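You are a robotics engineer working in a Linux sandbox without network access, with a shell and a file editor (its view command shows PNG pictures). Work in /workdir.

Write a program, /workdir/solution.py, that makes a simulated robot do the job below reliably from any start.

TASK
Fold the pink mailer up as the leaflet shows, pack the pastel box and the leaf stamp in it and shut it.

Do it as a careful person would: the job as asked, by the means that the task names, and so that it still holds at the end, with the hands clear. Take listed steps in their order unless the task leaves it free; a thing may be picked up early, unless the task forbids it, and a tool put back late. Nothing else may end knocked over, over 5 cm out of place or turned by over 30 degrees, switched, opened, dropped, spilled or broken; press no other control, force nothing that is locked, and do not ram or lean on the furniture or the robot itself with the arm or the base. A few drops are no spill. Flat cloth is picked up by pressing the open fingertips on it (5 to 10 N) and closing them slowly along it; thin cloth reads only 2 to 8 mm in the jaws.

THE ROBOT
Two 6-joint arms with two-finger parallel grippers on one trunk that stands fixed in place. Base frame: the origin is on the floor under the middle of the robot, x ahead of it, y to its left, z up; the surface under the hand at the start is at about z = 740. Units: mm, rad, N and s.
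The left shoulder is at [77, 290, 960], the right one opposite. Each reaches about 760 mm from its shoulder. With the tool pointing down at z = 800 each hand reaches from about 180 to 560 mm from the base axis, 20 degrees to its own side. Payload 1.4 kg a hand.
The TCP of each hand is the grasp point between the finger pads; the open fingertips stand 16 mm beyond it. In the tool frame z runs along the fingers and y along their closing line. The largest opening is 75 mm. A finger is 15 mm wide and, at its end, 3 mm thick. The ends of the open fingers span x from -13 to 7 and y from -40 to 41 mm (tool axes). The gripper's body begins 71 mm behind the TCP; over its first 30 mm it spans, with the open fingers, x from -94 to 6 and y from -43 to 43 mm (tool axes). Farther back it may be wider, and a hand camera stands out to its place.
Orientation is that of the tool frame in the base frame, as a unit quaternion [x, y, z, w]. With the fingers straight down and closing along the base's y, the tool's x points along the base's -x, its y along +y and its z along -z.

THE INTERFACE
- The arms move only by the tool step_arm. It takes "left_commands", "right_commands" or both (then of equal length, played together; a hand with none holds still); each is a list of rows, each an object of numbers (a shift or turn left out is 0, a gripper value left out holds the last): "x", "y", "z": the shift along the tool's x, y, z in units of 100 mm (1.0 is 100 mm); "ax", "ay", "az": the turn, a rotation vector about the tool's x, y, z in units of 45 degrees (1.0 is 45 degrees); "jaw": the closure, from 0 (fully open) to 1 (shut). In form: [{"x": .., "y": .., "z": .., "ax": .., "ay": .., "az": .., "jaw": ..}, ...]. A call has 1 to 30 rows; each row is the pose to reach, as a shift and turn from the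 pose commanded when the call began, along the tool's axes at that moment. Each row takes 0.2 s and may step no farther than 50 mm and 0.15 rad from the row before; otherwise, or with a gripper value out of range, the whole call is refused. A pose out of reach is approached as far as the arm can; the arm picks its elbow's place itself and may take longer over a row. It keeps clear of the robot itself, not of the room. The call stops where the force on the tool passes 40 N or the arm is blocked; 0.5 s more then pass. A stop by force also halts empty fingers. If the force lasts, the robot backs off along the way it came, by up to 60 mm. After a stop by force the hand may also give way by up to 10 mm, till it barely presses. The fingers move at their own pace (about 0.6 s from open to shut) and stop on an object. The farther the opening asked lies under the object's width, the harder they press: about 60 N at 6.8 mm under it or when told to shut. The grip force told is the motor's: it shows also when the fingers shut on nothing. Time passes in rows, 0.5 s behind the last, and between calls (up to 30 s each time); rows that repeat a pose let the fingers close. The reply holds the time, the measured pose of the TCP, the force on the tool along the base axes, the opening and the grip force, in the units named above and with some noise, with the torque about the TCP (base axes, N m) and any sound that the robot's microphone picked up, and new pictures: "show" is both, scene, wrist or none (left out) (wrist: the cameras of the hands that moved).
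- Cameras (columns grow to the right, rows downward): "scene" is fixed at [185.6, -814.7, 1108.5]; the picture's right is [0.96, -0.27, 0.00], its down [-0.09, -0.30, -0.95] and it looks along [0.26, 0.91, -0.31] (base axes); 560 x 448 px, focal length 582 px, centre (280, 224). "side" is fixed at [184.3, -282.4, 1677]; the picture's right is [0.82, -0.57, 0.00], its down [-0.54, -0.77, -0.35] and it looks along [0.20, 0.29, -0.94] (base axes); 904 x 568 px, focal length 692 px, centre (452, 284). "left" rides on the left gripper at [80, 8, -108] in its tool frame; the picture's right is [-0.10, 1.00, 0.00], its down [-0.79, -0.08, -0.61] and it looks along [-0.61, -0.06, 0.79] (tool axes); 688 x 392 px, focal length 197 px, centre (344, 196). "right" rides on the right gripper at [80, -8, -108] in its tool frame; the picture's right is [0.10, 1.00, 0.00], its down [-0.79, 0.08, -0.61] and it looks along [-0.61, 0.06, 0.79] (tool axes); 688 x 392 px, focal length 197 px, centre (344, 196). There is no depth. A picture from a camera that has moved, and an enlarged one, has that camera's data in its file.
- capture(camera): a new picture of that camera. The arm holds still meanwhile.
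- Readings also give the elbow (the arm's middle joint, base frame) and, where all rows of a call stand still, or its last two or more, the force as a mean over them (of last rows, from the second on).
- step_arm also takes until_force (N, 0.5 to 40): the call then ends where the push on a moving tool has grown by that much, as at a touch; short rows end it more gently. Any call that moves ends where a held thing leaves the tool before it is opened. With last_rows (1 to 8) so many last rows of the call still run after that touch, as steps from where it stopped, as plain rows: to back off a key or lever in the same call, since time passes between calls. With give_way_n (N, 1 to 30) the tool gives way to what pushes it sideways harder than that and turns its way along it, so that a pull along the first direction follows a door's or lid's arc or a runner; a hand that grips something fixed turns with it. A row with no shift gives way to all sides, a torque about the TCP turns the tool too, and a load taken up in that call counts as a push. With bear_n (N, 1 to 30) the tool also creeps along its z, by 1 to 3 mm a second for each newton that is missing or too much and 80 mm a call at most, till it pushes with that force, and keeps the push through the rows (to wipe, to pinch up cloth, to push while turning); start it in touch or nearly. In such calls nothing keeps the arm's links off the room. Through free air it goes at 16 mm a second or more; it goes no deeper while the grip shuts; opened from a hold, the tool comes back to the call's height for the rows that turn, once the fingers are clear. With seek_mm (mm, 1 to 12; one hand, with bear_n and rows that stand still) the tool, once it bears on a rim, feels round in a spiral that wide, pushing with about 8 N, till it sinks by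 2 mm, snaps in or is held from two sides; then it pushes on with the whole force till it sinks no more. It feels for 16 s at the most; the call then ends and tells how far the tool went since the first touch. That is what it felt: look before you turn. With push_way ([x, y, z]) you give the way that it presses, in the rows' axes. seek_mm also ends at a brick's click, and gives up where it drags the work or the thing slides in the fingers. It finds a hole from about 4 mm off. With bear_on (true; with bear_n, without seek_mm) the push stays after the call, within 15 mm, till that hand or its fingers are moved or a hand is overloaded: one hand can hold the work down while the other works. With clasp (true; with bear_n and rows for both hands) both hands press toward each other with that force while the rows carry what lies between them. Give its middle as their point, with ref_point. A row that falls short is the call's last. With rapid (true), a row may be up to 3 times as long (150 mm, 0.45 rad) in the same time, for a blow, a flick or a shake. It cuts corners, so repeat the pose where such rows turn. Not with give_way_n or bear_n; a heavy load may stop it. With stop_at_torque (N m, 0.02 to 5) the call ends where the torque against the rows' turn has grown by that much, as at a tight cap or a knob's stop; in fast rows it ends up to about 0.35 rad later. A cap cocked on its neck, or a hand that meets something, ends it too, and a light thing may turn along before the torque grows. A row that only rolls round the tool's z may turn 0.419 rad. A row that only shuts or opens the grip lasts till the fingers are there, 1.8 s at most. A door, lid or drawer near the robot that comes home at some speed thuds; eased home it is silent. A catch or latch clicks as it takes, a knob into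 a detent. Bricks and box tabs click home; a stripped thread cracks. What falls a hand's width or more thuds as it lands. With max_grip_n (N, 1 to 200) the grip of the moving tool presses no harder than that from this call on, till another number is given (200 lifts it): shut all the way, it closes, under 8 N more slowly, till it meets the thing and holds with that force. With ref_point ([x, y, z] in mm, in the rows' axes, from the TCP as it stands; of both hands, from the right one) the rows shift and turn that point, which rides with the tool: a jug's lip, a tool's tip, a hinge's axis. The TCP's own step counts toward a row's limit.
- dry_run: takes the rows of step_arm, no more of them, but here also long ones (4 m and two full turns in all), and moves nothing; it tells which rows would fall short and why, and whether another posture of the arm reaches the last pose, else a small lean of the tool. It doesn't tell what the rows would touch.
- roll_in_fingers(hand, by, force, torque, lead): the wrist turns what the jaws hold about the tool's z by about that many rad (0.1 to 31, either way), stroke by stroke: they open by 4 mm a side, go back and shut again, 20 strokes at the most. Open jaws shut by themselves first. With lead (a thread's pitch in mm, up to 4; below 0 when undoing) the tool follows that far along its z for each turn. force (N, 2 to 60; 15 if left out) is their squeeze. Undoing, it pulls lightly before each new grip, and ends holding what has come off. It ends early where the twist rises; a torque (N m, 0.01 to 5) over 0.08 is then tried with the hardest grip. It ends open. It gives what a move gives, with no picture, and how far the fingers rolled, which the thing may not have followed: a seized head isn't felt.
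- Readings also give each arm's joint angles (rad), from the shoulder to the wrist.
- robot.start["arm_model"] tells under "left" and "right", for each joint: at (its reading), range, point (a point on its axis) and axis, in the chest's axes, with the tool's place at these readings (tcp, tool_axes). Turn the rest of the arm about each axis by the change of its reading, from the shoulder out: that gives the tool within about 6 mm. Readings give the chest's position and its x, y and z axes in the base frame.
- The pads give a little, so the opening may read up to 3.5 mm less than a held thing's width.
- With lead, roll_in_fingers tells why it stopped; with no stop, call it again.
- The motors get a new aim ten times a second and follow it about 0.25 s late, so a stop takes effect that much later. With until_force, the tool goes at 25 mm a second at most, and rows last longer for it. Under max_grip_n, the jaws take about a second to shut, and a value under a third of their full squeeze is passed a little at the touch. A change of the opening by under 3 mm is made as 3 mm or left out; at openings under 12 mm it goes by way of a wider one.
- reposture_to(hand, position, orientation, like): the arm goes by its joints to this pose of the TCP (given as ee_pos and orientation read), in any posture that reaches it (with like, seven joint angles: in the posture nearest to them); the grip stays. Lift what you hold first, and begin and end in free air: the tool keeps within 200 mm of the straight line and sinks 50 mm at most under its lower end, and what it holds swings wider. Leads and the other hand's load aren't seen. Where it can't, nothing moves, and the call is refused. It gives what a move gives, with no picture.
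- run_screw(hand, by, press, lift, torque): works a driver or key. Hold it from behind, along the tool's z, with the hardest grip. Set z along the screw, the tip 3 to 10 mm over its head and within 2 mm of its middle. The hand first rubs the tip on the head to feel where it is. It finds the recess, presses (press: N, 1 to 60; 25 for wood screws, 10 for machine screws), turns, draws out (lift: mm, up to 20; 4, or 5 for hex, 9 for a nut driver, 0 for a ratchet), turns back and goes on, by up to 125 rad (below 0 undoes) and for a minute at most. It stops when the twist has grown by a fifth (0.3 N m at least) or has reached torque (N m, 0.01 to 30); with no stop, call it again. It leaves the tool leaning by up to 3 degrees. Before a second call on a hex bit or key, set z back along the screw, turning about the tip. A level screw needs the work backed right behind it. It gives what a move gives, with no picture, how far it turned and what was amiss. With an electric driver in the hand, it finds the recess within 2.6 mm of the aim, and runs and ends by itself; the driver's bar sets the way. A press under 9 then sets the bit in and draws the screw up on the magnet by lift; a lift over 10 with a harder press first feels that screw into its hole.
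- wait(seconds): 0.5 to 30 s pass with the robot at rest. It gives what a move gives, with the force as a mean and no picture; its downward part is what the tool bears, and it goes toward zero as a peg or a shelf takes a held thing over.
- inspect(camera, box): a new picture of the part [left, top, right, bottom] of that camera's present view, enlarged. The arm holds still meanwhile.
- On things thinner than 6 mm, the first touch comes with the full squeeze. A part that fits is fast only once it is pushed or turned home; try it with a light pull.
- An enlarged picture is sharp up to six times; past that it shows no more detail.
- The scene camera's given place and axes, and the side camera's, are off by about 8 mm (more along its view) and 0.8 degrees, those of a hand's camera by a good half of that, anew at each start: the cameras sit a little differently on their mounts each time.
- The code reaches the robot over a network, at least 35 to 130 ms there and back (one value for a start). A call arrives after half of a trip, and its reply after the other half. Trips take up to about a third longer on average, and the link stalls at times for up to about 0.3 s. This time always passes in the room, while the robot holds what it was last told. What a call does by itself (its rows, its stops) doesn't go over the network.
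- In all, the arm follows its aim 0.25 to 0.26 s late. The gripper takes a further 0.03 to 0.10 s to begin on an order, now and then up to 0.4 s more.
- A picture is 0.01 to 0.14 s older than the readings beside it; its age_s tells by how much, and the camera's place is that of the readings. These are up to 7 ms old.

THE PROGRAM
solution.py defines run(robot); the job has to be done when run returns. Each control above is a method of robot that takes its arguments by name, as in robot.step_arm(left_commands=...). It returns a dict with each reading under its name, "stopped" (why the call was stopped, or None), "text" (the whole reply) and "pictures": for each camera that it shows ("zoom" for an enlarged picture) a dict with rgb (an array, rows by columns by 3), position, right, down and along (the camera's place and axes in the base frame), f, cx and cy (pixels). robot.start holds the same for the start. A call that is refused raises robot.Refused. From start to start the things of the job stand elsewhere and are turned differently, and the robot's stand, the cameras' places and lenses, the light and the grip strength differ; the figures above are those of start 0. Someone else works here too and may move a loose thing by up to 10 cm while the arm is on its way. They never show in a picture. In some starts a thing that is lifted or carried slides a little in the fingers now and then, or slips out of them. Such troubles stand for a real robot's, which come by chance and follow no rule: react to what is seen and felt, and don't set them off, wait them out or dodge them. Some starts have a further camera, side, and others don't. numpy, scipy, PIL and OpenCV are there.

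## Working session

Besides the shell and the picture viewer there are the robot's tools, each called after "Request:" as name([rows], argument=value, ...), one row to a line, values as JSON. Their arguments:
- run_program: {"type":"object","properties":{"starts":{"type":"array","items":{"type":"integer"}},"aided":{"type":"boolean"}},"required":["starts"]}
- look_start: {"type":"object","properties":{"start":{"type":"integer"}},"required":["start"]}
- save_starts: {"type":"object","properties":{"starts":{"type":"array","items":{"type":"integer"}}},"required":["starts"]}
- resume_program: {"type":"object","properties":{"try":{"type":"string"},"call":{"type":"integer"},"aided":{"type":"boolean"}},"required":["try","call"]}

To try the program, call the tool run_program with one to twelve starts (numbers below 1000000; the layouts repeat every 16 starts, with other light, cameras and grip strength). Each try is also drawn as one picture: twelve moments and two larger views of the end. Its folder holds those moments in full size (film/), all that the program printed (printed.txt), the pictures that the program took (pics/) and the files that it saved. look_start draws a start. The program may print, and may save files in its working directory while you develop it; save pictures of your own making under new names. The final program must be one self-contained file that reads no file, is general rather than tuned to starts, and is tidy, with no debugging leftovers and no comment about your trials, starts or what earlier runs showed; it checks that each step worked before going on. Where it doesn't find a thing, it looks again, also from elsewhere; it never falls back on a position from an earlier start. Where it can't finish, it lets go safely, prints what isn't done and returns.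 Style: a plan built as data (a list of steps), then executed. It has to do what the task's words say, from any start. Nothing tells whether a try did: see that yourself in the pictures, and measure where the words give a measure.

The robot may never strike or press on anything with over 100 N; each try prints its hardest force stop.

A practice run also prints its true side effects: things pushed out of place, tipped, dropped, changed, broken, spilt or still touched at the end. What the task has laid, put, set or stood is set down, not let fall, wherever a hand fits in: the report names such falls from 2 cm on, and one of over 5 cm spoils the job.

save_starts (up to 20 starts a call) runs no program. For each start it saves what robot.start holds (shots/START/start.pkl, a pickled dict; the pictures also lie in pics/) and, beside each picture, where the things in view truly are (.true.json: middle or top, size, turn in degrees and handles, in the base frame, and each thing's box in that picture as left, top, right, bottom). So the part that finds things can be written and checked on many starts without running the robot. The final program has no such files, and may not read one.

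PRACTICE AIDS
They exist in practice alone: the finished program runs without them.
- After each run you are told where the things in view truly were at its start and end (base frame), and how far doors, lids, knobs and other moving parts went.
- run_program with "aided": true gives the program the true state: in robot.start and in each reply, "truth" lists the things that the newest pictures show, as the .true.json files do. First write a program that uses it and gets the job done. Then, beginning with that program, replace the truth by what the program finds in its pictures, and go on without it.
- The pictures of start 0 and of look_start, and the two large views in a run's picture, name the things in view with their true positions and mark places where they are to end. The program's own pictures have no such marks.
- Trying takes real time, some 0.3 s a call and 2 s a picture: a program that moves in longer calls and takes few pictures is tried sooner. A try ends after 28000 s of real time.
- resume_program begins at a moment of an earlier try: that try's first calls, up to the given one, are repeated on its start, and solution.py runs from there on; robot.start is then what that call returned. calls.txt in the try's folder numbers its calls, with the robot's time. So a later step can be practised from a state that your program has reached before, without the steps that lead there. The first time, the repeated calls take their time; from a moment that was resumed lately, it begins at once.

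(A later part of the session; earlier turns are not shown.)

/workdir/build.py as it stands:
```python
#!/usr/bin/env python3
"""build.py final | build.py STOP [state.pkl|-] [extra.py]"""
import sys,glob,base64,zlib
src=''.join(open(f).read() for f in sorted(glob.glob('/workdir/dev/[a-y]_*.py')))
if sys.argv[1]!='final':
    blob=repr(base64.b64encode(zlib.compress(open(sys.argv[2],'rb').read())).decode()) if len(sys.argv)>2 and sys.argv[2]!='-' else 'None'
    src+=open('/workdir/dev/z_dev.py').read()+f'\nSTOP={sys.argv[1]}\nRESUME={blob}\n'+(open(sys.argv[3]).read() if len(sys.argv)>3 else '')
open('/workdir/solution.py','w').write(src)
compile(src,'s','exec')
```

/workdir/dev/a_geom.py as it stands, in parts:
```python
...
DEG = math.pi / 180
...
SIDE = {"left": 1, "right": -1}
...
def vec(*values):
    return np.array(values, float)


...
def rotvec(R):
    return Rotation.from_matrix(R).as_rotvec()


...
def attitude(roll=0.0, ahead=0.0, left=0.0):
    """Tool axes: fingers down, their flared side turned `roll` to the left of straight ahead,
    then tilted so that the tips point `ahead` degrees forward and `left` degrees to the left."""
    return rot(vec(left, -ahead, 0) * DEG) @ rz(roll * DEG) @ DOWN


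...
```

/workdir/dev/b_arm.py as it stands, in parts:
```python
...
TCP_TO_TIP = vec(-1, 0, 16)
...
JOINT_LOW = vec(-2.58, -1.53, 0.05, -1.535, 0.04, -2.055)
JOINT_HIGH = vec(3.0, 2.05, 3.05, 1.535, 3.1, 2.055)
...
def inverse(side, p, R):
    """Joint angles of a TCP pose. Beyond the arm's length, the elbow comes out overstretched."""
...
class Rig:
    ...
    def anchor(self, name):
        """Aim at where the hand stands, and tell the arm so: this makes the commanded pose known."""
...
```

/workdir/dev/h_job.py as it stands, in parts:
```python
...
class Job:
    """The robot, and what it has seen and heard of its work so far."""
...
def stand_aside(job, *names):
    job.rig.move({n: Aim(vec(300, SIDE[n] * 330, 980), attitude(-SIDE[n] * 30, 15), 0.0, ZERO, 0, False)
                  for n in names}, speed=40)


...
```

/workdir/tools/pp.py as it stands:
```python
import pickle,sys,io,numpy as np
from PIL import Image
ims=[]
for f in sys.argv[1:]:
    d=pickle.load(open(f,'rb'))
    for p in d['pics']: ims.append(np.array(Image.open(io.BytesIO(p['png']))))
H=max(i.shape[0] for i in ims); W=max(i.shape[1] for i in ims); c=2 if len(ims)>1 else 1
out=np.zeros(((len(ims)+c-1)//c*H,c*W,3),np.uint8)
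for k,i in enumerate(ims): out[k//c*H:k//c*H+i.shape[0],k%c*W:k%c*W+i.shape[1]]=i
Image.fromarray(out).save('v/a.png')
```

```bash
cd /workdir; cat dev/e_model.py dev/f_things.py
```

```text
# ----------------------------------------------------------------------------------------------
# The mailer as hinged panels
# ----------------------------------------------------------------------------------------------
def mirrored(half):
    return half + [(u, -v) for u, v in half[::-1]]


def list_panels():
    """Name: (parent, a point of the hinge, the way out from it, outline), all as on the flat blank."""
    panels = {
        "floor": (None, (0, 0), (1, 0), mirrored([(-51.6, 88.3), (51.6, 88.3)])),
        "front": ("floor", (-51.6, 0), (-1, 0), mirrored(
            [(-102, 2.5), (-107.2, 9.5), (-112.5, 11), (-112.5, 85.6), (-51.6, 85.6)])),
        "back": ("floor", (51.6, 0), (1, 0), mirrored([(51.6, 85.6), (112.4, 85.6)])),
        "lid": ("back", (112.4, 0), (1, 0), mirrored([(112.4, 78), (212.2, 78)])),
        "tuck": ("lid", (212.2, 0), (1, 0), mirrored(
            [(212.2, 73), (245, 73), (253.5, 71.3), (260.7, 66.5), (265.5, 59.4), (267.2, 51)]))}
    ear = [(54.8, 85), (54.8, 130), (58, 133), (95, 133), (109, 108), (110.7, 85)]
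    for hand, s in SIDE.items():
        for name, parent, v, outline in (
                ("front ear", "front", 85, [(-u, v) for u, v in ear]),
                ("back ear", "back", 85, ear),
                ("wing", "lid", 77, [(115, 77), (116.5, 88), (122, 100), (131, 110), (143, 120),
                                     (157.5, 129.5), (188, 129.5), (206, 77)]),
                ("outer wall", "floor", 88.3, [(-53, 88.3), (-53, 149.3), (53, 149.3), (53, 88.3)]),
                ("wall top", hand + " outer wall", 149.3, [(-49, 149.3), (-49, 156.1), (49, 156.1), (49, 149.3)]),
                ("inner wall", hand + " wall top", 156.1, [(-49, 156.1), (-46, 215.7), (-9.5, 215.7), (-8, 218.5),
                                                           (8, 218.5), (9.5, 215.7), (46, 215.7), (49, 156.1)])):
            panels[f"{hand} {name}"] = (parent, (np.mean(outline, 0)[0], s * v), (0, s),
                                        [(u, s * v) for u, v in outline])
    return {name: (*panel[:3], np.array(panel[3], float)) for name, panel in panels.items()}


PANELS = list_panels()
PANEL_EDGES = {name: along_edges(panel[3], 5.0) for name, panel in PANELS.items()}


def on_panel(name, uv):
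    """Which of these points of the flat blank belong to a panel."""
    outline = PANELS[name][3]
    a, b = outline - uv[:, None], np.roll(outline, -1, 0) - uv[:, None]
    return np.abs(np.arctan2(a[..., 0] * b[..., 1] - a[..., 1] * b[..., 0], (a * b).sum(-1)).sum(1)) > 3


def cut_edges(name):
    """Points, directions and outward normals of a panel's edges that are cut across the flutes."""
    points, ways = PANEL_EDGES[name]
    out = ways @ [[0, -1], [1, 0]]
    out[on_panel(name, points + out)] *= -1
    free = (np.abs(ways[:, 1]) > 0.6) & ~np.any([on_panel(other, points + 4 * out) for other in PANELS
                                                 if name == PANELS[other][0] or other == PANELS[name][0]], 0)
    return points[free], ways[free], out[free]


PANEL_CUTS = {name: cut_edges(name) for name in PANELS}
CUT_COUNT = sum(len(points) for points, _, _ in PANEL_CUTS.values())


class Mailer:
    """Where the mailer stands (x, y, turn) and how far each panel is folded."""

    def __init__(self, pose, folds=None):
        self.pose = np.array(pose, float)
        self.folds = {name: 0.0 for name in PANELS if name != "floor"} | (folds or {})
        self.origin, self.axes = placed(self.pose)
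        self.frames = {"floor": (self.origin, self.axes)}

    def folded(self, folds):
        return Mailer(self.pose, self.folds | folds)

    def frame(self, name):
        """Shift and turn that take a point of the flat blank to where its panel has it now."""
        if name not in self.frames:
            parent, hinge, out, _ = PANELS[name]
            shift, axes = self.frame(parent)
            pivot, turn = vec(*hinge, CARD / 2), rot(vec(out[1], -out[0], 0) * self.folds[name] * DEG)
            self.frames[name] = shift + axes @ (pivot - turn @ pivot), axes @ turn
        return self.frames[name]

    def at(self, u, v, z, panel="floor"):
        shift, axes = self.frame(panel)
        return shift + axes @ vec(u, v, z)

    def way(self, u, v, z, panel="floor"):
        return self.frame(panel)[1] @ vec(u, v, z)

    def local(self, point):
        return (point - self.origin) @ self.axes

    def turned(self, roll=0.0, ahead=0.0, left=0.0):
        return self.axes @ attitude(roll, ahead, left)

    def slabs(self):
        return [(*self.frame(name), panel[3], CARD) for name, panel in PANELS.items()]

    def lay(self, edges, z):
        """Edges of the flat blank (points and directions, by panel), as they stand now."""
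        rows = [(shift + z * axes[:, 2] + points @ axes[:, :2].T, *[way @ axes[:, :2].T for way in ways])
                for name, (points, *ways) in edges.items() for shift, axes in [self.frame(name)]]
        return [np.concatenate(column) for column in zip(*rows)]

    def edges(self):
        """Points and directions: first the middles of the cut edges, then the rims of both faces."""
        return [np.concatenate(column) for column in zip(
            self.lay(PANEL_CUTS, CARD / 2), self.lay(PANEL_EDGES, 0.3), self.lay(PANEL_EDGES, CARD - 0.3))]

    def cuts_seen(self, eye):
        """The numbers of the points on cut edges that face an eye and that no panel hides from it."""
        X, _, out = self.lay(PANEL_CUTS, CARD / 2)
        index = np.flatnonzero((unit(eye - X) * out).sum(1) > 0.35)
        for name in PANELS:
            shift, axes = self.frame(name)
            a, b = ((p - shift) @ axes - CARD / 2 * UP for p in (X[index] + out[index], eye))
            crossing = a + (b - a) * (a[:, 2] / (a[:, 2] - b[2] + 1e-9))[:, None]
            index = index[~((a[:, 2] * b[2] < -1) & on_panel(name, crossing[:, :2]))]
        return index


def hangs_on(name, hinges):
    return name is not None and (name in hinges or hangs_on(PANELS[name][0], hinges))


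def search_pose(pictures, box, loose, reach):
    """The pose within `reach` at which most of the panels that don't hang on a `loose` hinge are
    seen as pink."""
    points = np.concatenate([
        [box.local(box.at(*(0.9 * point + 0.1 * PANELS[name][3].mean(0)), CARD / 2, name)) for point in points[::3]]
        for name, (points, _) in PANEL_EDGES.items() if not hangs_on(name, loose)])
    best = box.pose
    for span, turn, count in ((reach, min(reach / 2, 36), 21), (reach / 7, 4, 9)):
        steps = np.linspace(-1, 1, count)
        shifts = np.stack(np.meshgrid(steps, steps, [0.0]), -1).reshape(-1, 3) * span
        scored = []
        for angle in best[2] + turn * steps[::2]:
            X = (points @ rz(angle * DEG).T + vec(*best[:2], TABLE))[None] + shifts[:, None]
            score = sum(sample(p.pink - 2 * p.green.astype(np.float32), np.clip(p.project(X), -9, 3000)).mean(1)
                        for p in pictures) / len(pictures)
            score -= 2e-4 * (np.linalg.norm(shifts[:, :2] + best[:2] - box.pose[:2], axis=1) + abs(angle - box.pose[2]))
            scored.append((score.max(), *(best[:2] + shifts[score.argmax(), :2]), angle))
        best = vec(*max(scored)[1:])
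    return best


def mismatch(pictures, box):
    """How badly a state of the mailer fits the pictures; only differences count."""
    total = 0.0
    for p in pictures:
        mask = p.cover(box) > 0
        pixel = (np.linalg.norm(box.origin - p.p) / p.f) ** 2
        total += pixel * (0.2 * mask.sum() + 0.8 * p.green[mask].sum() - 1.2 * p.pink[mask].sum())
        xy = np.clip(p.project(box.lay(PANEL_CUTS, CARD / 2)[0]), -9, 3000)[None]
        pale = cv2.dilate(p.pale, np.ones((3, 3))).clip(0, 0.7) - 0.2 * p.near_card
        total -= 30 * sample(pale, xy)[0, box.cuts_seen(p.p)].sum()
    return total / len(pictures)


def fit_mailer(pictures, box, choices, reach):
    """The mailer's state from pictures, starting from `box`. `choices` holds lists of folds, of
    each of which one is the case. Gives None unless the result fits well."""
    def refine(box, spreads):
        names = list(spreads)

        def make(x):
            return Mailer(x[:3], box.folds | dict(zip(names, x[3:])))
        x, agree = fit_outline(pictures, make, np.r_[box.pose, [box.folds[n] for n in names]],
                               np.r_[20, 20, 10, list(spreads.values())])
        return make(x), agree

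    loose = {name for options in choices for name in options[0]}
    box = Mailer(search_pose(pictures, box, loose, reach), box.folds)
    for _ in range(2 if choices else 1):
        for options in choices:
            box = min((box.folded(folds) for folds in [{}, *options]), key=lambda other: (
                mismatch(pictures, other) + 0.6 * sum(abs(other.folds[n] - box.folds[n]) for n in options[0])))
        box, agree = refine(box, {n: 6.0 if n in loose else 2.0 for n, angle in box.folds.items()
                                  if n in loose or hangs_on(n, {k for k, a in box.folds.items() if abs(a) > 5})})
    inside = [(p, cv2.erode(p.cover(box), np.ones((5, 5))) > 0) for p in pictures]
    pink, green = (sum(getattr(p, colour)[mask].sum() for p, mask in inside) for colour in ("pink", "green"))
    return box if agree > 60 and green < 0.05 * pink else None


# ----------------------------------------------------------------------------------------------
# The things to pack, and the free part of the table
# ----------------------------------------------------------------------------------------------
SIZES = {"pastel box": (96, 52, 18), "leaf stamp": (62, 44, 18)}


def rectangle(length, width):
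    return np.array([(-1, -1), (-1, 1), (1, 1), (1, -1)]) * (length / 2, width / 2)


class Thing:
    """A block with its middle at (x, y), its length turned by `turn` and its foot at height z."""

    def __init__(self, name, pose, z=TABLE):
        self.name, self.pose, self.z = name, np.array(pose, float), z
        self.length, self.width, self.height = SIZES[name]
        self.outline = rectangle(self.length, self.width)
        self.foot, self.axes = vec(*pose[:2], z), rz(pose[2] * DEG)

    def slabs(self):
        return [(self.foot, self.axes, self.outline, self.height)]

    def edges(self):
        points, ways = along_edges(self.outline, 3.0)
        X = [np.c_[points, np.full(len(points), z)] for z in (0, self.height)]
        X += [np.c_[self.outline, np.full(4, z)] for z in np.arange(3, self.height - 2, 3)]
        way = [np.c_[ways, np.zeros(len(ways))]] * 2 + [np.tile(UP, (4, 1))] * (len(X) - 2)
        return self.foot + np.concatenate(X) @ self.axes.T, np.concatenate(way) @ self.axes.T


def colours_of(name, picture):
    """Masks of the colours of a thing's top: all of them, and the one that marks it out."""
    a, b = picture.ab[..., 0], picture.ab[..., 1]
    bright = picture.light > 0.7 * np.median(picture.light[picture.ground]) if picture.ground.any() else a > 9
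    if name == "leaf stamp":
        tan = (a > 0.04) & (a < 0.5) & (b > -0.56) & (b < -0.24) & (picture.light > 40)
        return tan, (a < -0.15) & (b < -0.1) & ~picture.green | tan
    blue = (b > 0.22) & (picture.light > 30)
    return ~picture.ground & (bright | blue), blue


def find_thing(name, pictures, near=None, reach=0.0):
    """A thing lying on the table, anywhere or within `reach` of a point; None if it isn't seen."""
    length, width, height = SIZES[name]
    corner, size, step = (MAP_CORNER, MAP_SIZE, MAP_STEP) if near is None else (
        near[:2] - reach - 80, (int(reach + 80),) * 2, 2.0)
    found = []
    for picture in pictures:
        own, mark = colours_of(name, picture)
        own, mark, ground = (picture.from_above(m, corner, size, step, TABLE + height)
                             for m in (own, mark, picture.ground))
        window = (round(44 / step),) * 2
        votes = own * (cv2.blur(mark, (2 * window[0],) * 2) > 0.02) - ground
        hollow = cv2.dilate((cv2.blur(mark, window) > 0.05).astype(np.uint8), np.ones(window))
        score, cell, turn = best_match(np.where(hollow > 0, votes, np.minimum(votes, 0)), step,
                                       rectangle(length, width), np.arange(0, 180, 10), 16)
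        thing = Thing(name, vec(*(corner + step * np.array(cell)), turn))
        inside = picture.cover(thing) > 0
        if score > 0.55 and inside.any() and colours_of(name, picture)[0][inside].mean() > 0.4:
            found.append((score, thing))
    for _, thing in sorted(found, key=lambda match: -match[0]):
        pose, agree = fit_outline(pictures, partial(Thing, name), thing.pose, (20, 20, 20), card=False)
        if agree > 35:
            return Thing(name, pose)
    return None


def top_view(picture, thing, spare=-2):
    """The colours of a thing's top and of `spare` mm round it, in its own axes, 2 mm to a cell."""
    along, across = np.meshgrid(*(np.arange(-size / 2 - spare, size / 2 + spare + 1, 2.0)
                                  for size in (thing.length, thing.width)), indexing="ij")
    X = thing.foot + np.stack([along, across, np.full_like(along, thing.height)], -1) @ thing.axes.T
    colours = np.dstack([picture.ab, 0.4 * np.log(picture.light + 4)]).astype(np.float32)
    return sample(colours, np.clip(picture.project(X), -9, 3000))


def find_by_print(picture, near, face, reach=60):
    """The thing whose top looks like `face`, within `reach` of where `near` lies; None if it isn't
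    seen. Unlike its colours, its print is the same in the mailer's pink shade."""
    def match(turn):
        thing = Thing(near.name, (*near.pose[:2], turn), near.z)
        score = cv2.matchTemplate(top_view(picture, thing, reach - 2), face, cv2.TM_CCOEFF_NORMED)
        shift = 2 * vec(*np.unravel_index(score.argmax(), score.shape), reach / 2) - reach
        return score.max(), *(thing.foot + thing.axes @ shift)[:2], turn
    rough = max(map(match, range(0, 360, 8)))[3]
    score, *pose = max(map(match, range(rough - 6, rough + 7, 2)))
    return Thing(near.name, pose, near.z) if score > 0.6 else None


def footprint(shapes, margin=0.0):
    """The cells of the table's map under outlines, each given with its pose (x, y, turn)."""
    cells = np.zeros(MAP_SIZE, np.uint8)
    for outline, pose in shapes:
        corners = (outline @ rz(pose[2] * DEG)[:2, :2].T + pose[:2] - MAP_CORNER) / MAP_STEP
        cv2.fillPoly(cells, [np.int32(np.round(corners[:, ::-1]))], 1)
    return cv2.distanceTransform(1 - cells, cv2.DIST_L2, 3) * MAP_STEP <= margin


def free_table(pictures, shapes):
    """The cells that are seen as green top, or lie under the given outlines."""
    green = np.any([p.from_above(cv2.erode(p.green.astype(np.uint8), np.ones((3, 3))),
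                                 MAP_CORNER, MAP_SIZE, MAP_STEP, TABLE) > 0.9 for p in pictures], 0)
    green = cv2.morphologyEx(green.astype(np.uint8), cv2.MORPH_OPEN, np.ones((3, 3)))
    labels = cv2.connectedComponents(green | footprint(shapes, 14))[1]
    top = labels == np.bincount(labels[green > 0]).argmax()
    hull = np.zeros(MAP_SIZE, np.uint8)
    cv2.fillConvexPoly(hull, cv2.convexHull(cv2.findNonZero(green * top)), 1)
    return (cv2.morphologyEx(top.astype(np.uint8), cv2.MORPH_CLOSE, np.ones((7, 7))) & hull) > 0
```

```bash
cd /workdir; ./lg 'STEP|LOOK|FIND|TROUB|END|TEXT|FINAL' 074_start11 | cut -c1-260 | tail -50; ls runs/074_start11 runs/074_start11/film
```

```text
[249] LOOK 351,9,-1 err [-2.8 -4.3 -1.6] F=70-1 B=43-1 2s
[249]536s STEP 4 set the back wall upright
[261] LOOK 353,9,0 err [-1.3 -3.5 -0.2] B=87+1 L=2+1 lbe=-11+0 rbe=-11+2 2s
[261]583s STEP 5 draw the mailer to its workplace
[269] LOOK 376,4,-4 err [-0.4 -4.7 -0.4] F=75-7 1s
[269]603s STEP 5 set the front wall upright
[281] LOOK 375,4,-5 err [-2.1 -4.2 -0.8] F=88-1 B=81-0 lfe=-12-0 rfe=-12+2 1s
[281]650s STEP 6 fold the right ears in
[296] LOOK 375,3,-5 err [-2.1 -3.8 -1.1] F=82-0 B=76+0 rfe=88-5 rbe=87+3 2s
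[296]706s STEP 7 draw the mailer to its workplace
[304] LOOK 375,-1,0 err [-2.2 -4.6 -0.8] F=88-1 rfe=88-5 1s
[304]724s STEP 7 fold the left ears in
[319] LOOK 375,0,1 err [-2.3 -4.8 -0.4] F=81-1 B=75+2 L=0-4 lfe=88-2 lbe=86+2 rfe=88-6 2s
[319]778s STEP 8 square the front and back walls
[332] LOOK 378,2,0 err [-1.7 -5.4 -0.5] F=88-1 B=86+2 rfe=88-6 1s
[332]820s STEP 9 roll the left side wall over its ears
[353] TEXT heard: click
[361] LOOK 382,5,-2 err [-1.4 -3.8 -0.7] F=88-1 B=88+2 lfe=89-4 lo=90+4 lt=94-2 li=86+3 rfe=88-6 2s
[361]909s STEP 10 roll the right side wall over its ears
[382] TEXT heard: click
[390] LOOK 384,5,0 err [-1.1 -4.1 -1.2] F=89-2 B=89-0 lfe=89-4 lo=90+3 rfe=89-8 rbe=89-3 ro=90+0 rt=95-4 ri=85+4 2s
[390]998s STEP 11 draw the mailer to its workplace
[399] LOOK 354,2,1 err [-1.7 -3.9 -0.5] F=90-2 L=0+3 lfe=89-4 lo=90+4 rfe=89-9 rbe=89-3 ri=85+4 2s
[399]1015s STEP 11 fold the left wing
[411] LOOK 355,2,1 err [-1.9 -4. -0.1] L=-2+7 lfe=89-4 lw=94+1 lo=90+4 rfe=89-10 rbe=89-3 ri=86+3 2s
[411]1059s STEP 12 fold the right wing
[423] LOOK 357,3,2 err [-1.3 -3.4 -0.2] L=-2+6 T=-0-3 lfe=89-4 lo=90+5 rfe=89-10 rbe=89-3 rw=97-0 ri=86+3 1s
[423]1105s STEP 13 fold the tuck flap
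[438] LOOK 357,4,2 err [-1.4 -3.4 -0.5] F=90-3 L=-26+1 T=76+2 lfe=89-4 lo=90+3 rfe=90-11 rbe=89-3 rw=96+3 ri=86+3 2s
[438]1187s STEP 14 pack the pastel box
[440] FIND pastel box 510,282,1 err [3. -4.7] -0.1
[467] LOOK 356,6,2 err [-2.2 -3.7 -0.6] lfe=89-4 lo=90+4 rfe=89-11 rbe=89-3 rw=96+5 1s
[469] FIND in pastel box 354,14,272 err [0.5 -3.7] -1.0
[471]1254s STEP 15 pack the leaf stamp
[473] FIND leaf stamp 504,-404,159 err [-7.3 -9.4] -0.9
[474] TROUBLE the hand has missed the side wall
[483] LOOK 356,6,2 err [-2.5 -4.3 -0.6] lfe=89-4 lo=90+4 rfe=89-10 rbe=89-3 rw=96+5 1s
[485] FIND in leaf stamp None
[487]1278s STEP 15 pack the leaf stamp
[489] FIND leaf stamp 504,-404,159 err [-7.1 -8.8] -0.7
[514] LOOK 356,4,2 err [-2. -4.2 -0.7] T=76+3 lfe=89-4 lo=90+5 rfe=89-10 rbe=89-3 rw=96+5 1s
[516] FIND in leaf stamp 355,-4,274 err [-0.5 -2.3] 1.0
[518]1346s STEP 16 shut the lid
[521] TEXT heard: thud
[532] LOOK failed 25
[535] LOOK failed 120
[540] LOOK failed 120
[545] LOOK failed 160
[545] END FAILED 16 the mailer is not to be made out
[551] FINAL M354,156,3,96 P365,315,18,50,158 L410,286,14,64,172 li=88 lt=92 lo=90 rfe=89 lbe=89 F=90 lfe=89 ri=86 rt=93 lw=107 ro=90 B=90 L=-36 T=112 rbe=89 rw=98
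runs/074_start11:
calls.txt
film
film.png
find_061l.pkl
find_061p.pkl
find_066p.pkl
find_085p.pkl
find_200l.pkl
find_200p.pkl
find_440p.pkl
find_473l.pkl
find_489l.pkl
log.txt
look_061.pkl
look_064.pkl
look_089.pkl
look_099.pkl
look_109.pkl
look_119.pkl
look_129.pkl
look_139.pkl
look_200.pkl
look_203.pkl
look_224.pkl
look_233.pkl
look_249.pkl
look_261.pkl
look_269.pkl
look_281.pkl
look_296.pkl
look_304.pkl
look_319.pkl
look_332.pkl
look_361.pkl
look_390.pkl
look_399.pkl
look_411.pkl
look_423.pkl
look_438.pkl
look_467.pkl
look_483.pkl
look_514.pkl
look_532.pkl
look_535.pkl
look_540.pkl
look_545.pkl
pics
print_469p.pkl
print_485l.pkl
print_516l.pkl
printed.txt
solution.py
st_000_k0.pkl
st_064_k1.pkl
st_089_k1.pkl
st_099_k1.pkl
st_109_k1.pkl
st_119_k1.pkl
st_129_k1.pkl
st_139_k1.pkl
st_203_k2.pkl
st_224_k3.pkl
st_233_k3.pkl
st_249_k4.pkl
st_261_k5.pkl
st_269_k5.pkl
st_281_k6.pkl
st_296_k7.pkl
st_304_k7.pkl
st_319_k8.pkl
st_332_k9.pkl
st_361_k10.pkl
st_390_k11.pkl
st_399_k11.pkl
st_411_k12.pkl
st_423_k13.pkl
st_438_k14.pkl
st_471_k15.pkl
st_487_k15.pkl
st_518_k16.pkl

runs/074_start11/film:
00_0s.png
01_79s.png
02_150s.png
03_268s.png
04_450s.png
05_575s.png
06_667s.png
07_820s.png
08_1029s.png
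09_1225s.png
10_1280s.png
11_1302s.png
```

```bash
cd /workdir; grep -nE '^\[(47[0-9]|51[0-9]|52[0-9])\]' runs/074_start11/log.txt | cut -c1-200; echo; grep -nE '^\[(43[89]|44[0-9])\]' runs/074_start11/log.txt | cut -c1-200
```

```text
272:[470]   packed 7  | L -42,170,135 m -2,0,0 f 0,0,1 w20.8
273:[471]1254s STEP 15 pack the leaf stamp
274:[472]   hover_over 5  | R 131,-416,71 m -1,0,1 f 0,0,0 w74.7
275:[473] FIND leaf stamp 504,-404,159 err [-7.3 -9.4] -0.9
276:[474]   hold_rim 4  | L -15,127,6 m -27,42,-60 f 1,0,5
277:[474] TROUBLE the hand has missed the side wall
299:[510]   let_go 7 L355,-2,770,93,0 M358,8,3,0 li=87 | L 8,86,65 m -4,1,-2 f 0,1,0
300:[514] LOOK 356,4,2 err [-2.  -4.2 -0.7] T=76+3 lfe=89-4 lo=90+5 rfe=89-10 rbe=89-3 rw=96+5 1s
301:[515]   packed 5  | L -31,0,114 m -1,0,-1 f 0,0,0 w18.6
302:[516] FIND in leaf stamp 355,-4,274 err [-0.5 -2.3] 1.0
303:[517]   packed 7  | L -42,170,136 m -2,0,1 f 0,0,0 w18.6
304:[518]1346s STEP 16 shut the lid
305:[519]   hold_rim 4  | L 8,90,60 m -4,5,-6 f 0,1,-15 F20
306:[520]   shut_lid 19 L320,81,786,115,43 P314,56,782,117,43 M304,21,25,43 lw=107 L=-36 T=112 | R 118,16,123 m 12,-18,1 f -2,2,-1 w75.0
307:[521] TEXT heard: thud
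308:[521]   shut_lid 20 L410,286,14,64,172 P365,315,18,50,158 M354,156,3,96 | R 24,31,134 m -8,-4,-3 f -1,0,0 w75.0
309:[522]   shut_lid 21  | R -21,31,110 m -13,-4,-6 f 0,0,-1 w45.9
310:[523]   shut_lid 22  | R -1,29,110 m 3,-6,-5 f 0,0,0 w30.1
311:[524]   shut_lid 23  | R -17,27,84 m 5,-8,-3 f 0,0,0 w32.9
312:[525]   shut_lid 24  | R -41,22,44 m -15,-13,-17 f 0,0,-1 w53.9
313:[526]   shut_lid 25  | R -40,-150,132 m 0,0,2 f 0,0,0 w53.9
314:[528]   let_go 7  | L 2,90,50 m -10,5,-16 f 0,2,3

250:[438] LOOK 357,4,2 err [-1.4 -3.4 -0.5] F=90-3 L=-26+1 T=76+2 lfe=89-4 lo=90+3 rfe=90-11 rbe=89-3 rw=96+3 ri=86+3 2s
251:[438]1187s STEP 14 pack the pastel box
252:[439]   hover_over 5  | L 162,269,68 m -3,0,-2 f 0,0,1 w75.0
253:[440] FIND pastel box 510,282,1 err [ 3.  -4.7] -0.1
254:[441]   hold_rim 4 rt=93 | R 7,-90,60 m -5,-5,-7 f 1,0,-16 F20
255:[442]   carry 4  | L 163,272,34 m -2,0,-1 f 0,0,1 w75.0
256:[446]   carry 6  | L 164,272,11 m -1,0,1 f 0,0,0 w64.2
257:[447]   carry 9 P507,289,749,2,0 | L 164,272,11 m -1,0,1 f 0,0,0 w51.5
258:[448]   carry 15 P501,289,754,2,2 | L 158,272,15 m -7,0,-5 f 0,0,1 w51.5
259:[449]   carry 15 P299,205,758,93,1 | L -48,200,22 m -3,0,0 f 0,0,0 w51.1
```

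```bash
cd /workdir; ./lg 'STEP|TROUB|END|TEXT|FINAL' 074_start13 | cut -c1-200 | tail -40; grep -B3 -A3 'missed the side' runs/074_start13/log.txt | cut -c1-200; grep -A30 'STEP 16' runs/074_start13/log.txt | cut -c1-200
```

```text
== runs/074_start13
[0]1s STEP 0 calibrate on the flat mailer
[64]125s STEP 1 make room
[89]159s STEP 1 square the flat mailer up
[99]189s STEP 1 square the flat mailer up
[109]214s STEP 1 square the flat mailer up
[119]235s STEP 1 calibrate at the workplace
[183]350s STEP 2 raise the front wall
[205]414s STEP 3 draw the mailer to its workplace
[214]435s STEP 3 raise the back wall
[230]505s STEP 4 set the back wall upright
[242]551s STEP 5 draw the mailer to its workplace
[250]570s STEP 5 set the front wall upright
[262]613s STEP 6 fold the right ears in
[277]671s STEP 7 fold the left ears in
[292]726s STEP 8 square the front and back walls
[305]770s STEP 9 draw the mailer to its workplace
[313]787s STEP 9 roll the left side wall over its ears
[335] TEXT heard: click
[342]869s STEP 10 roll the right side wall over its ears
[363] TEXT heard: click
[371]964s STEP 11 draw the mailer to its workplace
[380]982s STEP 11 fold the left wing
[392]1023s STEP 12 fold the right wing
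[404]1067s STEP 13 fold the tuck flap
[419]1141s STEP 14 pack the pastel box
[452]1216s STEP 15 pack the leaf stamp
[455] TROUBLE the hand has missed the side wall
[468]1238s STEP 15 pack the leaf stamp
[502]1305s STEP 16 shut the lid
[516] END ok 1351s
[516] FINAL M355,-2,2,0 P349,7,752,92,0 L352,-13,770,92,0 rfe=89 ri=86 rt=93 ro=90 rbe=90 F=89 B=91 lfe=89 rw=94 L=91 lo=90 lt=92 li=87 lbe=90 lw=96 T=89
[453]   hover_over 5  | R 118,-291,71 m 1,-2,1 f 0,0,0 w75.0
[454] FIND leaf stamp 488,-280,1 err [3.9 0.3] 0.7
[455]   hold_rim 4  | L -13,127,7 m -25,42,-59 f 1,0,5
[455] TROUBLE the hand has missed the side wall
[464] LOOK 357,3,3 err [ 1.9  1.5 -0.3] lfe=89-3 lbe=89-5 rfe=89-5 rbe=89-3 1s
[465]   packed 5  | L -31,0,113 m -1,0,-2 f 0,0,1 w19.5
[466] FIND in leaf stamp None
[502]1305s STEP 16 shut the lid
[503]   hold_rim 4  | L 8,91,60 m -4,5,-6 f 1,-1,-16 F21
[504]   shut_lid 19  | R 105,35,123 m 0,0,2 f 0,0,0 w75.0
[505]   shut_lid 20 L=17 | R 30,35,133 m -3,0,-4 f -1,0,1 w75.0
[506]   shut_lid 21 L=47 | R -10,35,118 m -4,0,0 f -1,0,-2 w46.5
[507]   shut_lid 22 T=121 | R -1,32,115 m 2,-3,-1 f 1,0,-1 w29.4
[508]   shut_lid 23 L=65 T=117 | R -13,33,95 m 7,-2,7 f 2,0,-3 w33.2
[509]   shut_lid 24 L=91 T=88 | R -24,33,60 m 1,-2,-4 f -1,0,-3 w54.2
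[510]   shut_lid 25  | R -38,-149,132 m 3,1,2 f 0,0,0 w53.9
[512]   let_go 7 L352,-13,770,92,0 P349,7,752,92,0 M355,-2,2,0 | L 2,90,52 m -10,4,-15 f 1,1,2
[516] LOOK 357,0,2 err [1.6 1.6 0.4] L=91+0 T=89-1 lfe=89-3 lbe=90-5 rfe=89-5 rbe=90-3 1s
[516] END ok 1351s
[516] FINAL M355,-2,2,0 P349,7,752,92,0 L352,-13,770,92,0 rfe=89 ri=86 rt=93 ro=90 rbe=90 F=89 B=91 lfe=89 rw=94 L=91 lo=90 lt=92 li=87 lbe=90 lw=96 T=89
```

```bash
cd /workdir; ./lg 'STEP|LOOK|TROUB|END|TEXT|FINAL' 074_start2 | cut -c1-200 | tail -32; awk '/STEP 9 roll/{f=1} f{print; n++} n>22{exit}' runs/074_start2/log.txt | cut -c1-200
```

```text
[84]182s STEP 1 calibrate at the workplace
[145] LOOK 423,-1,3 err [2.1 6.7 1.1] 1s
[148] LOOK 423,-1,3 err [2.3 6.6 1.2] 3s
[148]292s STEP 2 raise the front wall
[169] LOOK 423,-3,3 err [2.8 7.4 0.8] F=72-0 2s
[169]342s STEP 3 draw the mailer to its workplace
[178] LOOK 355,5,-2 err [2.5 5.9 1.3] F=72-1 1s
[178]371s STEP 3 raise the back wall
[194] LOOK 358,6,-1 err [1.6 6.2 0.9] F=68-1 B=44+0 1s
[194]447s STEP 4 set the back wall upright
[206] LOOK 357,6,-1 err [1.5 6.8 0.9] B=87+1 L=1-2 lbe=-12-0 rbe=-12+2 2s
[206]492s STEP 5 draw the mailer to its workplace
[214] LOOK 378,5,-3 err [2.3 6.5 0.6] F=73-6 2s
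[214]511s STEP 5 set the front wall upright
[226] LOOK 379,4,-3 err [2. 6.9 0.6] F=88-0 B=81+1 lfe=-12+0 rfe=-12+1 2s
[226]553s STEP 6 fold the right ears in
[241] LOOK 379,3,-4 err [1.7 6.4 0.4] F=81-0 B=75-0 rfe=87-1 rbe=87+1 2s
[241]604s STEP 7 fold the left ears in
[256] LOOK 378,3,-3 err [1.4 6.4 0.6] F=81+0 B=76-1 lfe=88-5 lbe=86+1 2s
[256]664s STEP 8 square the front and back walls
[269] LOOK 383,6,-5 err [1.9 5.8 1.3] F=88+0 B=87+0 lfe=88-5 2s
[269]712s STEP 9 make room
[291] LOOK 383,6,-5 err [2.2 5.7 1.2] lfe=88-4 1s
[291]746s STEP 9 roll the left side wall over its ears
[313] TEXT stopped in row 7 (right hand): the arm was blocked (hand on something outside); the commanded pose is now the measured one
[313] TROUBLE stopped in row 7 (right hand): the arm was blocked (hand on something outside); the commanded pose is now the measured one
[322] LOOK failed 25
[325] LOOK failed 120
[330] LOOK failed 120
[335] LOOK failed 160
[335] END FAILED 9 the mailer is not to be made out
[341] FINAL M360,-305,13,64 P494,356,749,179,0 L542,-297,749,176,0 F=72 li=1 rfe=86 lt=1 lo=1 lfe=70 ro=0 lbe=86 rt=1 ri=-0 B=72 rbe=87 lw=0 L=-1 T=-0 rw=0
[291]746s STEP 9 roll the left side wall over its ears
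[293]   hold_floor 3  | R 2,-36,7 m -3,-3,-1 f 1,1,-18 w20.6 F21
[294]   lift_strip 9  | L -25,226,9 m -1,0,-2 f 0,0,1 w60.3
[295]   lift_strip 10  | L -27,226,1 m -3,1,1 f 0,0,-5 w60.1
[296]   lift_strip 11  | L -28,223,0 m -4,7,0 f 1,-5,-4 w60.8
[298]   lift_strip 12  | L -23,170,85 m 1,-13,0 f 0,-1,0 w60.3
[299]   lift_strip 13  | L -25,227,40 m -1,-4,1 f 0,1,0 w60.3
[300]   bend_strip 5 lt=-0 | L -15,214,7 m 1,9,-1 f 2,-5,-3
[301]   bend_strip 6  | L -26,69,54 m -10,8,-16 f 0,0,0
[302]   roll_wall 7  | R -10,32,85 m 0,0,-1 f 0,0,0
[303]   roll_wall 9  | R -17,27,45 m -7,-6,-11 f -1,-1,2
[304]   roll_wall 10  | L -9,89,46 m -1,-3,1 f 0,0,0
[305]   roll_wall 13  | R -8,68,27 m -2,8,3 f 0,1,-1 w22.1
[306]   seat_wall 12  | R -4,47,5 m -5,4,-1 f 1,0,-16 w21.4 F18
[307]   seat_wall 13  | L -8,89,28 m -2,-3,0 f 0,0,0
[308]   squeeze 1 lfe=103 | R -5,52,7 m -6,9,2 f 1,9,-15 w22.1 F21 | L -12,78,33 m -6,-14,5 f 0,-5,1
[309]   spread 1 M384,-3,-6,0 F=78 lfe=75 B=85 | R -2,48,6 m -3,3,0 f 1,10,-15 w45.8 F22
[310]   squeeze 1 lfe=71 | R -3,43,3 m -4,0,-3 f 1,1,-20 w48.8 F21 | L -5,100,23 m 1,8,-5 f 1,-4,-2
[311]   seat_wall 17 F=76 | L -29,83,74 m 3,6,0 f 0,-4,-1
[312]   seat_wall 20  | L -30,86,56 m 2,9,-11 f 0,-4,-24 F25
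[313] TEXT stopped in row 7 (right hand): the arm was blocked (hand on something outside); the commanded pose is now the measured one
[313]   seat_wall 21 M393,-9,-5,2 lfe=68 | R 5,53,13 m 4,9,8 f -1,-3,-17 w40.5
[313] TROUBLE stopped in row 7 (right hand): the arm was blocked (hand on something outside); the commanded pose is now the measured one
```

```bash
cd /workdir; ./lg 'STEP|LOOK|TROUB|END|TEXT|FINAL' 074_start6 | cut -c1-220 | tail -48 | head -36; awk '/STEP 10 roll/{f=1} f{print; n++} n>26{exit}' runs/074_start6/log.txt | cut -c1-200
```

```text
[211] LOOK 363,-3,1 err [10.3 -5.8 -1.2] F=70-1 2s
[211]464s STEP 3 draw the mailer to its workplace
[219] LOOK 343,7,-2 err [10.7 -5.3 -1.3] F=70-1 1s
[219]486s STEP 3 raise the back wall
[235] LOOK 345,7,-2 err [9.3 -6.8 -1.3] F=69-1 B=37+1 2s
[235]558s STEP 4 set the back wall upright
[247] LOOK 345,7,-2 err [9.4 -5.8 -1.3] B=88+2 L=2-1 lbe=-13-0 rbe=-13+0 2s
[247]608s STEP 5 draw the mailer to its workplace
[256] LOOK 373,4,-3 err [9.2 -7.1 -0.8] F=79-5 rw=0-3 2s
[256]630s STEP 5 set the front wall upright
[268] LOOK 374,4,-3 err [10.2 -6.4 -0.7] F=88-1 B=82+2 lfe=-13+0 rfe=-13+1 2s
[268]679s STEP 6 fold the right ears in
[274] TEXT right hand out of reach, approached as far as the arm can: row 9 (row 9: the arm would meet the robot's body; short by 8.0 mm and 0.017 rad)
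[274] TROUBLE a pose is out of reach
[283] LOOK 374,3,-3 err [10.4 -5.9 -1. ] F=88-1 B=78+0 rfe=-12+100 rbe=86-0 2s
[283]730s STEP 7 fold the left ears in
[298] LOOK 374,3,-3 err [9.7 -7. -0.8] F=81-1 B=77-1 lfe=86-3 lbe=86+1 rfe=-12+100 2s
[298]785s STEP 8 square the front and back walls
[311] LOOK 377,4,-4 err [9.5 -7.3 -0.8] F=88-1 B=88-0 rfe=-12+99 2s
[311]833s STEP 9 roll the left side wall over its ears
[332] TEXT heard: click
[340] LOOK 381,4,-5 err [10.1 -6.8 -1. ] F=88-1 B=88-0 lfe=89-5 lbe=89-3 lo=90+2 lt=94-3 li=85+4 rfe=-12+100 2s
[340]929s STEP 10 draw the mailer to its workplace
[348] LOOK 376,1,0 err [9.5 -6. -1.8] F=90-1 lfe=89-5 lbe=89-3 li=86+3 rfe=-12+100 2s
[348]952s STEP 10 roll the right side wall over its ears
[367] TEXT stopped in row 3 (left hand): the arm was blocked (hand on something outside); the commanded pose is now the measured one
[367] TROUBLE stopped in row 3 (left hand): the arm was blocked (hand on something outside); the commanded pose is now the measured one
[376] LOOK 383,33,1 err [10.8 -6.6 -1.5] F=88-1 B=89+0 lfe=89-5 lbe=89-3 rfe=-18+105 ro=12-1 rt=75-31 ri=2+36 2s
[376]1039s STEP 10 draw the mailer to its workplace
[384] LOOK 379,4,0 err [10.5 -6.4 -0.8] F=90-1 lfe=89-5 lbe=89-3 rfe=-18+105 rt=75-31 ri=1+35 2s
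[384]1057s STEP 10 roll the right side wall over its ears
[387] TEXT stopped in row 12 (right hand): the force on the tool passed its limit at 40 N (the readings are from after the stop); the commanded pose is now the measured one
[387] TROUBLE stopped in row 12 (right hand): the force on the tool passed its limit at 40 N (the readings are from after the stop); the commanded pose is now the measured one
[396] LOOK 379,3,0 err [9.8 -7.3 -1.9] F=90-1 B=89+1 lfe=89-5 lbe=89-3 rfe=-18+105 ro=15-1 rt=76-30 ri=1+34 2s
[396]1077s STEP 10 roll the right side wall over its ears
[409] TEXT stopped in row 9 (left hand): the force on the tool passed its limit at 40 N (the readings are from after the stop) (hand on the other arm); the commanded pose is now the measured one
[348]952s STEP 10 roll the right side wall over its ears
[350]   hold_floor 3  | L 1,38,8 m -4,5,0 f 2,-2,-19 w22.4 F21
[351]   lift_strip 9  | R -25,-225,9 m -1,1,-2 f 0,0,2 w59.8
[352]   lift_strip 10  | R -29,-226,1 m -5,0,1 f 0,0,-4 w59.6
[353]   lift_strip 11  | R -27,-214,1 m -3,1,1 f 0,4,-4 w60.1
[355]   lift_strip 12 ro=28 rt=23 ri=11 rfe=-20 | R -24,-175,85 m 0,8,-1 f 0,1,1 w59.9
[356]   lift_strip 13 ro=10 rt=9 ri=1 rfe=-12 | R -24,-230,40 m 0,1,1 f 0,0,0 w59.8
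[357]   bend_strip 5  | R -19,-202,10 m -3,2,2 f -1,-1,1
[358]   bend_strip 6 rbe=88 ro=70 rt=93 ri=14 rfe=-36 | R -17,-66,67 m -1,-5,-4 f 0,1,-3
[359]   roll_wall 7 rbe=90 | L -11,-31,83 m -1,2,-3 f -1,1,2
[360]   roll_wall 9  | L -17,-27,47 m -7,6,-9 f 0,0,0
[361]   roll_wall 10 M372,32,2,0 rbe=84 ro=28 rt=115 ri=8 rfe=-21 | R -8,-85,55 m 0,7,10 f 0,-1,-1
[362]   roll_wall 13 ro=25 | L -8,-66,27 m -2,-7,3 f 0,0,1 w21.7
[363]   seat_wall 12 M372,34,4,0 F=85 ro=23 rt=118 rfe=-18 | L 1,-42,5 m 0,1,-1 f 0,0,-16 w21.6 F20
[364]   seat_wall 13 rbe=88 ro=9 rt=136 ri=5 | R -5,-88,38 m 1,4,10 f 1,1,-1
[365]   squeeze 1  | L -2,-52,8 m -3,-8,2 f 0,-9,-15 w21.4 F20 | R -7,-74,48 m -1,18,20 f 0,5,-2
[366]   spread 1 M373,37,4,0 lt=93 rbe=86 ro=0 rt=123 ri=3 | L 1,-45,6 m 2,0,1 f 0,-9,-16 w45.6 F20
[367] TEXT stopped in row 3 (left hand): the arm was blocked (hand on something outside); the commanded pose is now the measured one
[367]   squeeze 1 M376,39,4,0 F=88 rt=116 | L 10,-43,9 m 10,0,5 f -2,2,-17 w49.8 | R 0,-89,59 m 6,3,31 f 4,14,-18
[367] TROUBLE stopped in row 3 (left hand): the arm was blocked (hand on something outside); the commanded pose is now the measured one
[369]   park 12 ro=12 rt=75 | R -26,-199,129 m -1,1,-1 f 0,-1,2
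[372]   park 12 M372,40,3,0 | L -25,201,128 m -1,1,-2 f 0,0,0 w0.6
[376] LOOK 383,33,1 err [10.8 -6.6 -1.5] F=88-1 B=89+0 lfe=89-5 lbe=89-3 rfe=-18+105 ro=12-1 rt=75-31 ri=2+36 2s
[376]1039s STEP 10 draw the mailer to its workplace
[377]   grip_front 7  | L -57,46,40 m -4,2,-2 f 1,-1,-1 w28.4
[378]   grip_front 8 M374,40,3,0 F=90 | L -51,44,41 m 1,0,-1 f 0,0,-1 w2.7
[379]   drag_mailer 6 M368,10,1,0 | L -57,14,42 m 0,2,0 f 0,-1,-1 w2.7
```

```bash
cd /workdir; mkdir -p ex; cat > ex/body.py <<'EOF'
def run(robot):
    rng=np.random.default_rng(1); job=Job(robot); out=[]
    for n in SIDE: job.rig.anchor(n)
    stand_aside(job,*SIDE)
    t0=time.time()
    while len(out)<700 and time.time()-t0<400:
        n=['left','right'][len(out)%2]; s=SIDE[n]; a=job.arms[n]
        R=attitude(-s*rng.uniform(-100,120),rng.uniform(-20,40),-s*rng.uniform(-35,62))
        y,z,jaw=s*rng.uniform(-60,230),rng.uniform(725,880),float(rng.choice([0,1]))
        P=[vec(x,y,z)-R@TCP_TO_TIP for x in np.linspace(350,176,30)]
        Q=np.array([inverse(s,p,R) for p in P]); ok=((Q>JOINT_LOW+.02)&(Q<JOINT_HIGH-.02)).all(1)
        if not ok[:24].all(): continue
        p0,R0=a.sent
        rows=[dict(zip(("x","y","z","ax","ay","az","jaw"),map(float,(*(R0.T@(p-p0)/100),*(rotvec(R0.T@R)/(45*DEG)),jaw)))) for p in P]
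        try: r=robot.dry_run(**{n+'_commands':rows})['text']
        except robot.Refused as e: r='REF '+str(e)
        out.append((n,R,np.array(P),jaw,ok,r))
    pickle.dump(out,open('body.pkl','wb')); print(len(out),time.time()-t0)
EOF
./build.py 16 - ex/body.py; python3 tools/pp.py runs/074_start6/look_283.pkl
```

```text
(no output)
```

Request:
run_program(starts=[0], aided=true)

```text
start 0: the program crashed; ended at 4 s after 3 calls; force stops 0; side effects: none; picture: runs/075_start0/film.png
truly, at the start (base frame, mm): pink mailer middle [389.0, -2.0, 741.0], turned -70.0 degrees; pastel box middle [403.0, 214.0, 749.0], turned 124.0 degrees; pink mailer inside top [392.0, 0.0, 743.0], turned -70.0 degrees; leaf stamp middle [378.0, -318.0, 749.0], turned -18.0 degrees; pink mailer right front ear middle [350.0, -130.0, 741.0], turned to -0.0 degrees (shut 90.0, open 0.0); pink mailer right wall top middle [441.0, -145.0, 741.0], turned to -0.0 degrees (shut 90.0, open 0.0); pink mailer right outer wall middle [430.0, -113.0, 741.0], turned to -0.0 degrees (shut 90.0, open 0.0); pink mailer right inner wall middle [453.0, -176.0, 741.0], turned to -0.0 degrees (shut 90.0, open 0.0); pink mailer left wall top middle [336.0, 142.0, 741.0], turned to 0.0 degrees (shut 90.0, open 0.0); pink mailer left outer wall middle [348.0, 110.0, 741.0], turned to -0.0 degrees (shut 90.0, open 0.0); pink mailer left inner wall middle [325.0, 173.0, 741.0], turned to 0.0 degrees (shut 90.0, open 0.0); pink mailer left front ear middle [276.0, 72.0, 741.0], turned to -0.0 degrees (shut 90.0, open 0.0); pink mailer front wall middle [312.0, -30.0, 741.0], turned to 0.0 degrees (shut 90.0, open 0.0); pink mailer right back ear middle [501.0, -75.0, 741.0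], turned to 0.0 degrees (shut 90.0, open 0.0); pink mailer left back ear middle [427.0, 127.0, 741.0], turned to 0.0 degrees (shut 90.0, open 0.0); pink mailer back wall middle [466.0, 27.0, 741.0], turned to -0.0 degrees (shut 90.0, open 0.0)
truly, at the end (base frame, mm): pink mailer middle [389.0, -2.0, 741.0], turned -70.0 degrees; pastel box middle [403.0, 214.0, 749.0], turned 124.0 degrees; pink mailer inside top [392.0, 0.0, 743.0], turned -70.0 degrees; leaf stamp middle [378.0, -318.0, 749.0], turned -18.0 degrees; pink mailer left inner wall middle [325.0, 173.0, 741.0], turned to 0.0 degrees (shut 90.0, open 0.0); pink mailer left wall top middle [336.0, 142.0, 741.0], turned to 0.0 degrees (shut 90.0, open 0.0); pink mailer right front ear middle [350.0, -130.0, 741.0], turned to -0.0 degrees (shut 90.0, open 0.0); pink mailer right inner wall middle [453.0, -176.0, 741.0], turned to -0.0 degrees (shut 90.0, open 0.0); pink mailer left outer wall middle [348.0, 110.0, 741.0], turned to -0.0 degrees (shut 90.0, open 0.0); pink mailer right wall top middle [441.0, -145.0, 741.0], turned to -0.0 degrees (shut 90.0, open 0.0); pink mailer left back ear middle [427.0, 127.0, 741.0], turned to 0.0 degrees (shut 90.0, open 0.0); pink mailer right outer wall middle [430.0, -113.0, 741.0], turned to -0.0 degrees (shut 90.0, open 0.0); pink mailer left front ear middle [276.0, 72.0, 741.0], turned to -0.0 degrees (shut 90.0, open 0.0); pink mailer left lid wing middle [507.0, 147.0, 741.0], turned to 0.0 degrees (shut 90.0, open 0.0); yellow t-shirt middle [422.0, -623.0, 762.0], its own corners (two of the hem, then the upper outer ends) [[371.0, -630.0, 745.0], [390.0, -621.0, 742.0], [460.0, -680.0, 741.0], [338.0, -545.0, 741.0]], the middle of its top edge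 [470.0, -579.0, 742.0], 22% lying open; pink mailer front wall middle [312.0, -30.0, 741.0], turned to 0.0 degrees (shut 90.0, open 0.0)
truly, parts that move: pink mailer right front ear turns from 90 (shut) to 0 (open) degrees: -0 at the start, -0 to -0 on the way, -0 at the end; pink mailer right wall top turns from 90 (shut) to 0 (open) degrees: -0 at the start, -0 to -0 on the way, -0 at the end; pink mailer right outer wall turns from 90 (shut) to 0 (open) degrees: -0 at the start, -0 to -0 on the way, -0 at the end; pink mailer right inner wall turns from 90 (shut) to 0 (open) degrees: -0 at the start, -0 to -0 on the way, -0 at the end; pink mailer left wall top turns from 90 (shut) to 0 (open) degrees: 0 at the start, 0 to 0 on the way, 0 at the end; pink mailer left outer wall turns from 90 (shut) to 0 (open) degrees: -0 at the start, -0 to -0 on the way, -0 at the end; pink mailer left inner wall turns from 90 (shut) to 0 (open) degrees: 0 at the start, 0 to 0 on the way, 0 at the end; pink mailer left front ear turns from 90 (shut) to 0 (open) degrees: -0 at the start, -0 to -0 on the way, -0 at the end
Traceback (most recent call last):
  File "solution.py", line 1976, in run
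    stand_aside(job,*SIDE)
    ~~~~~~~~~~~^^^^^^^^^^^
  File "solution.py", line 1067, in stand_aside
    job.rig.move({n: Aim(vec(300, SIDE[n] * 330, 980), attitude(-SIDE[n] * 30, 15), 0.0, ZERO, 0, False)
    ~~~~~~~~~~~~^^^^^^^^^^^^^^^^^^^^^^^^^^^^^^^^^^^^^^^^^^^^^^^^^^^^^^^^^^^^^^^^^^^^^^^^^^^^^^^^^^^^^^^^
  File "solution.py", line 1896, in move
    b=D.job.box or Mailer((0,0,0)); w=[]
      ^^^^^^^^^
AttributeError: 'NoneType' object has no attribute 'box'
```

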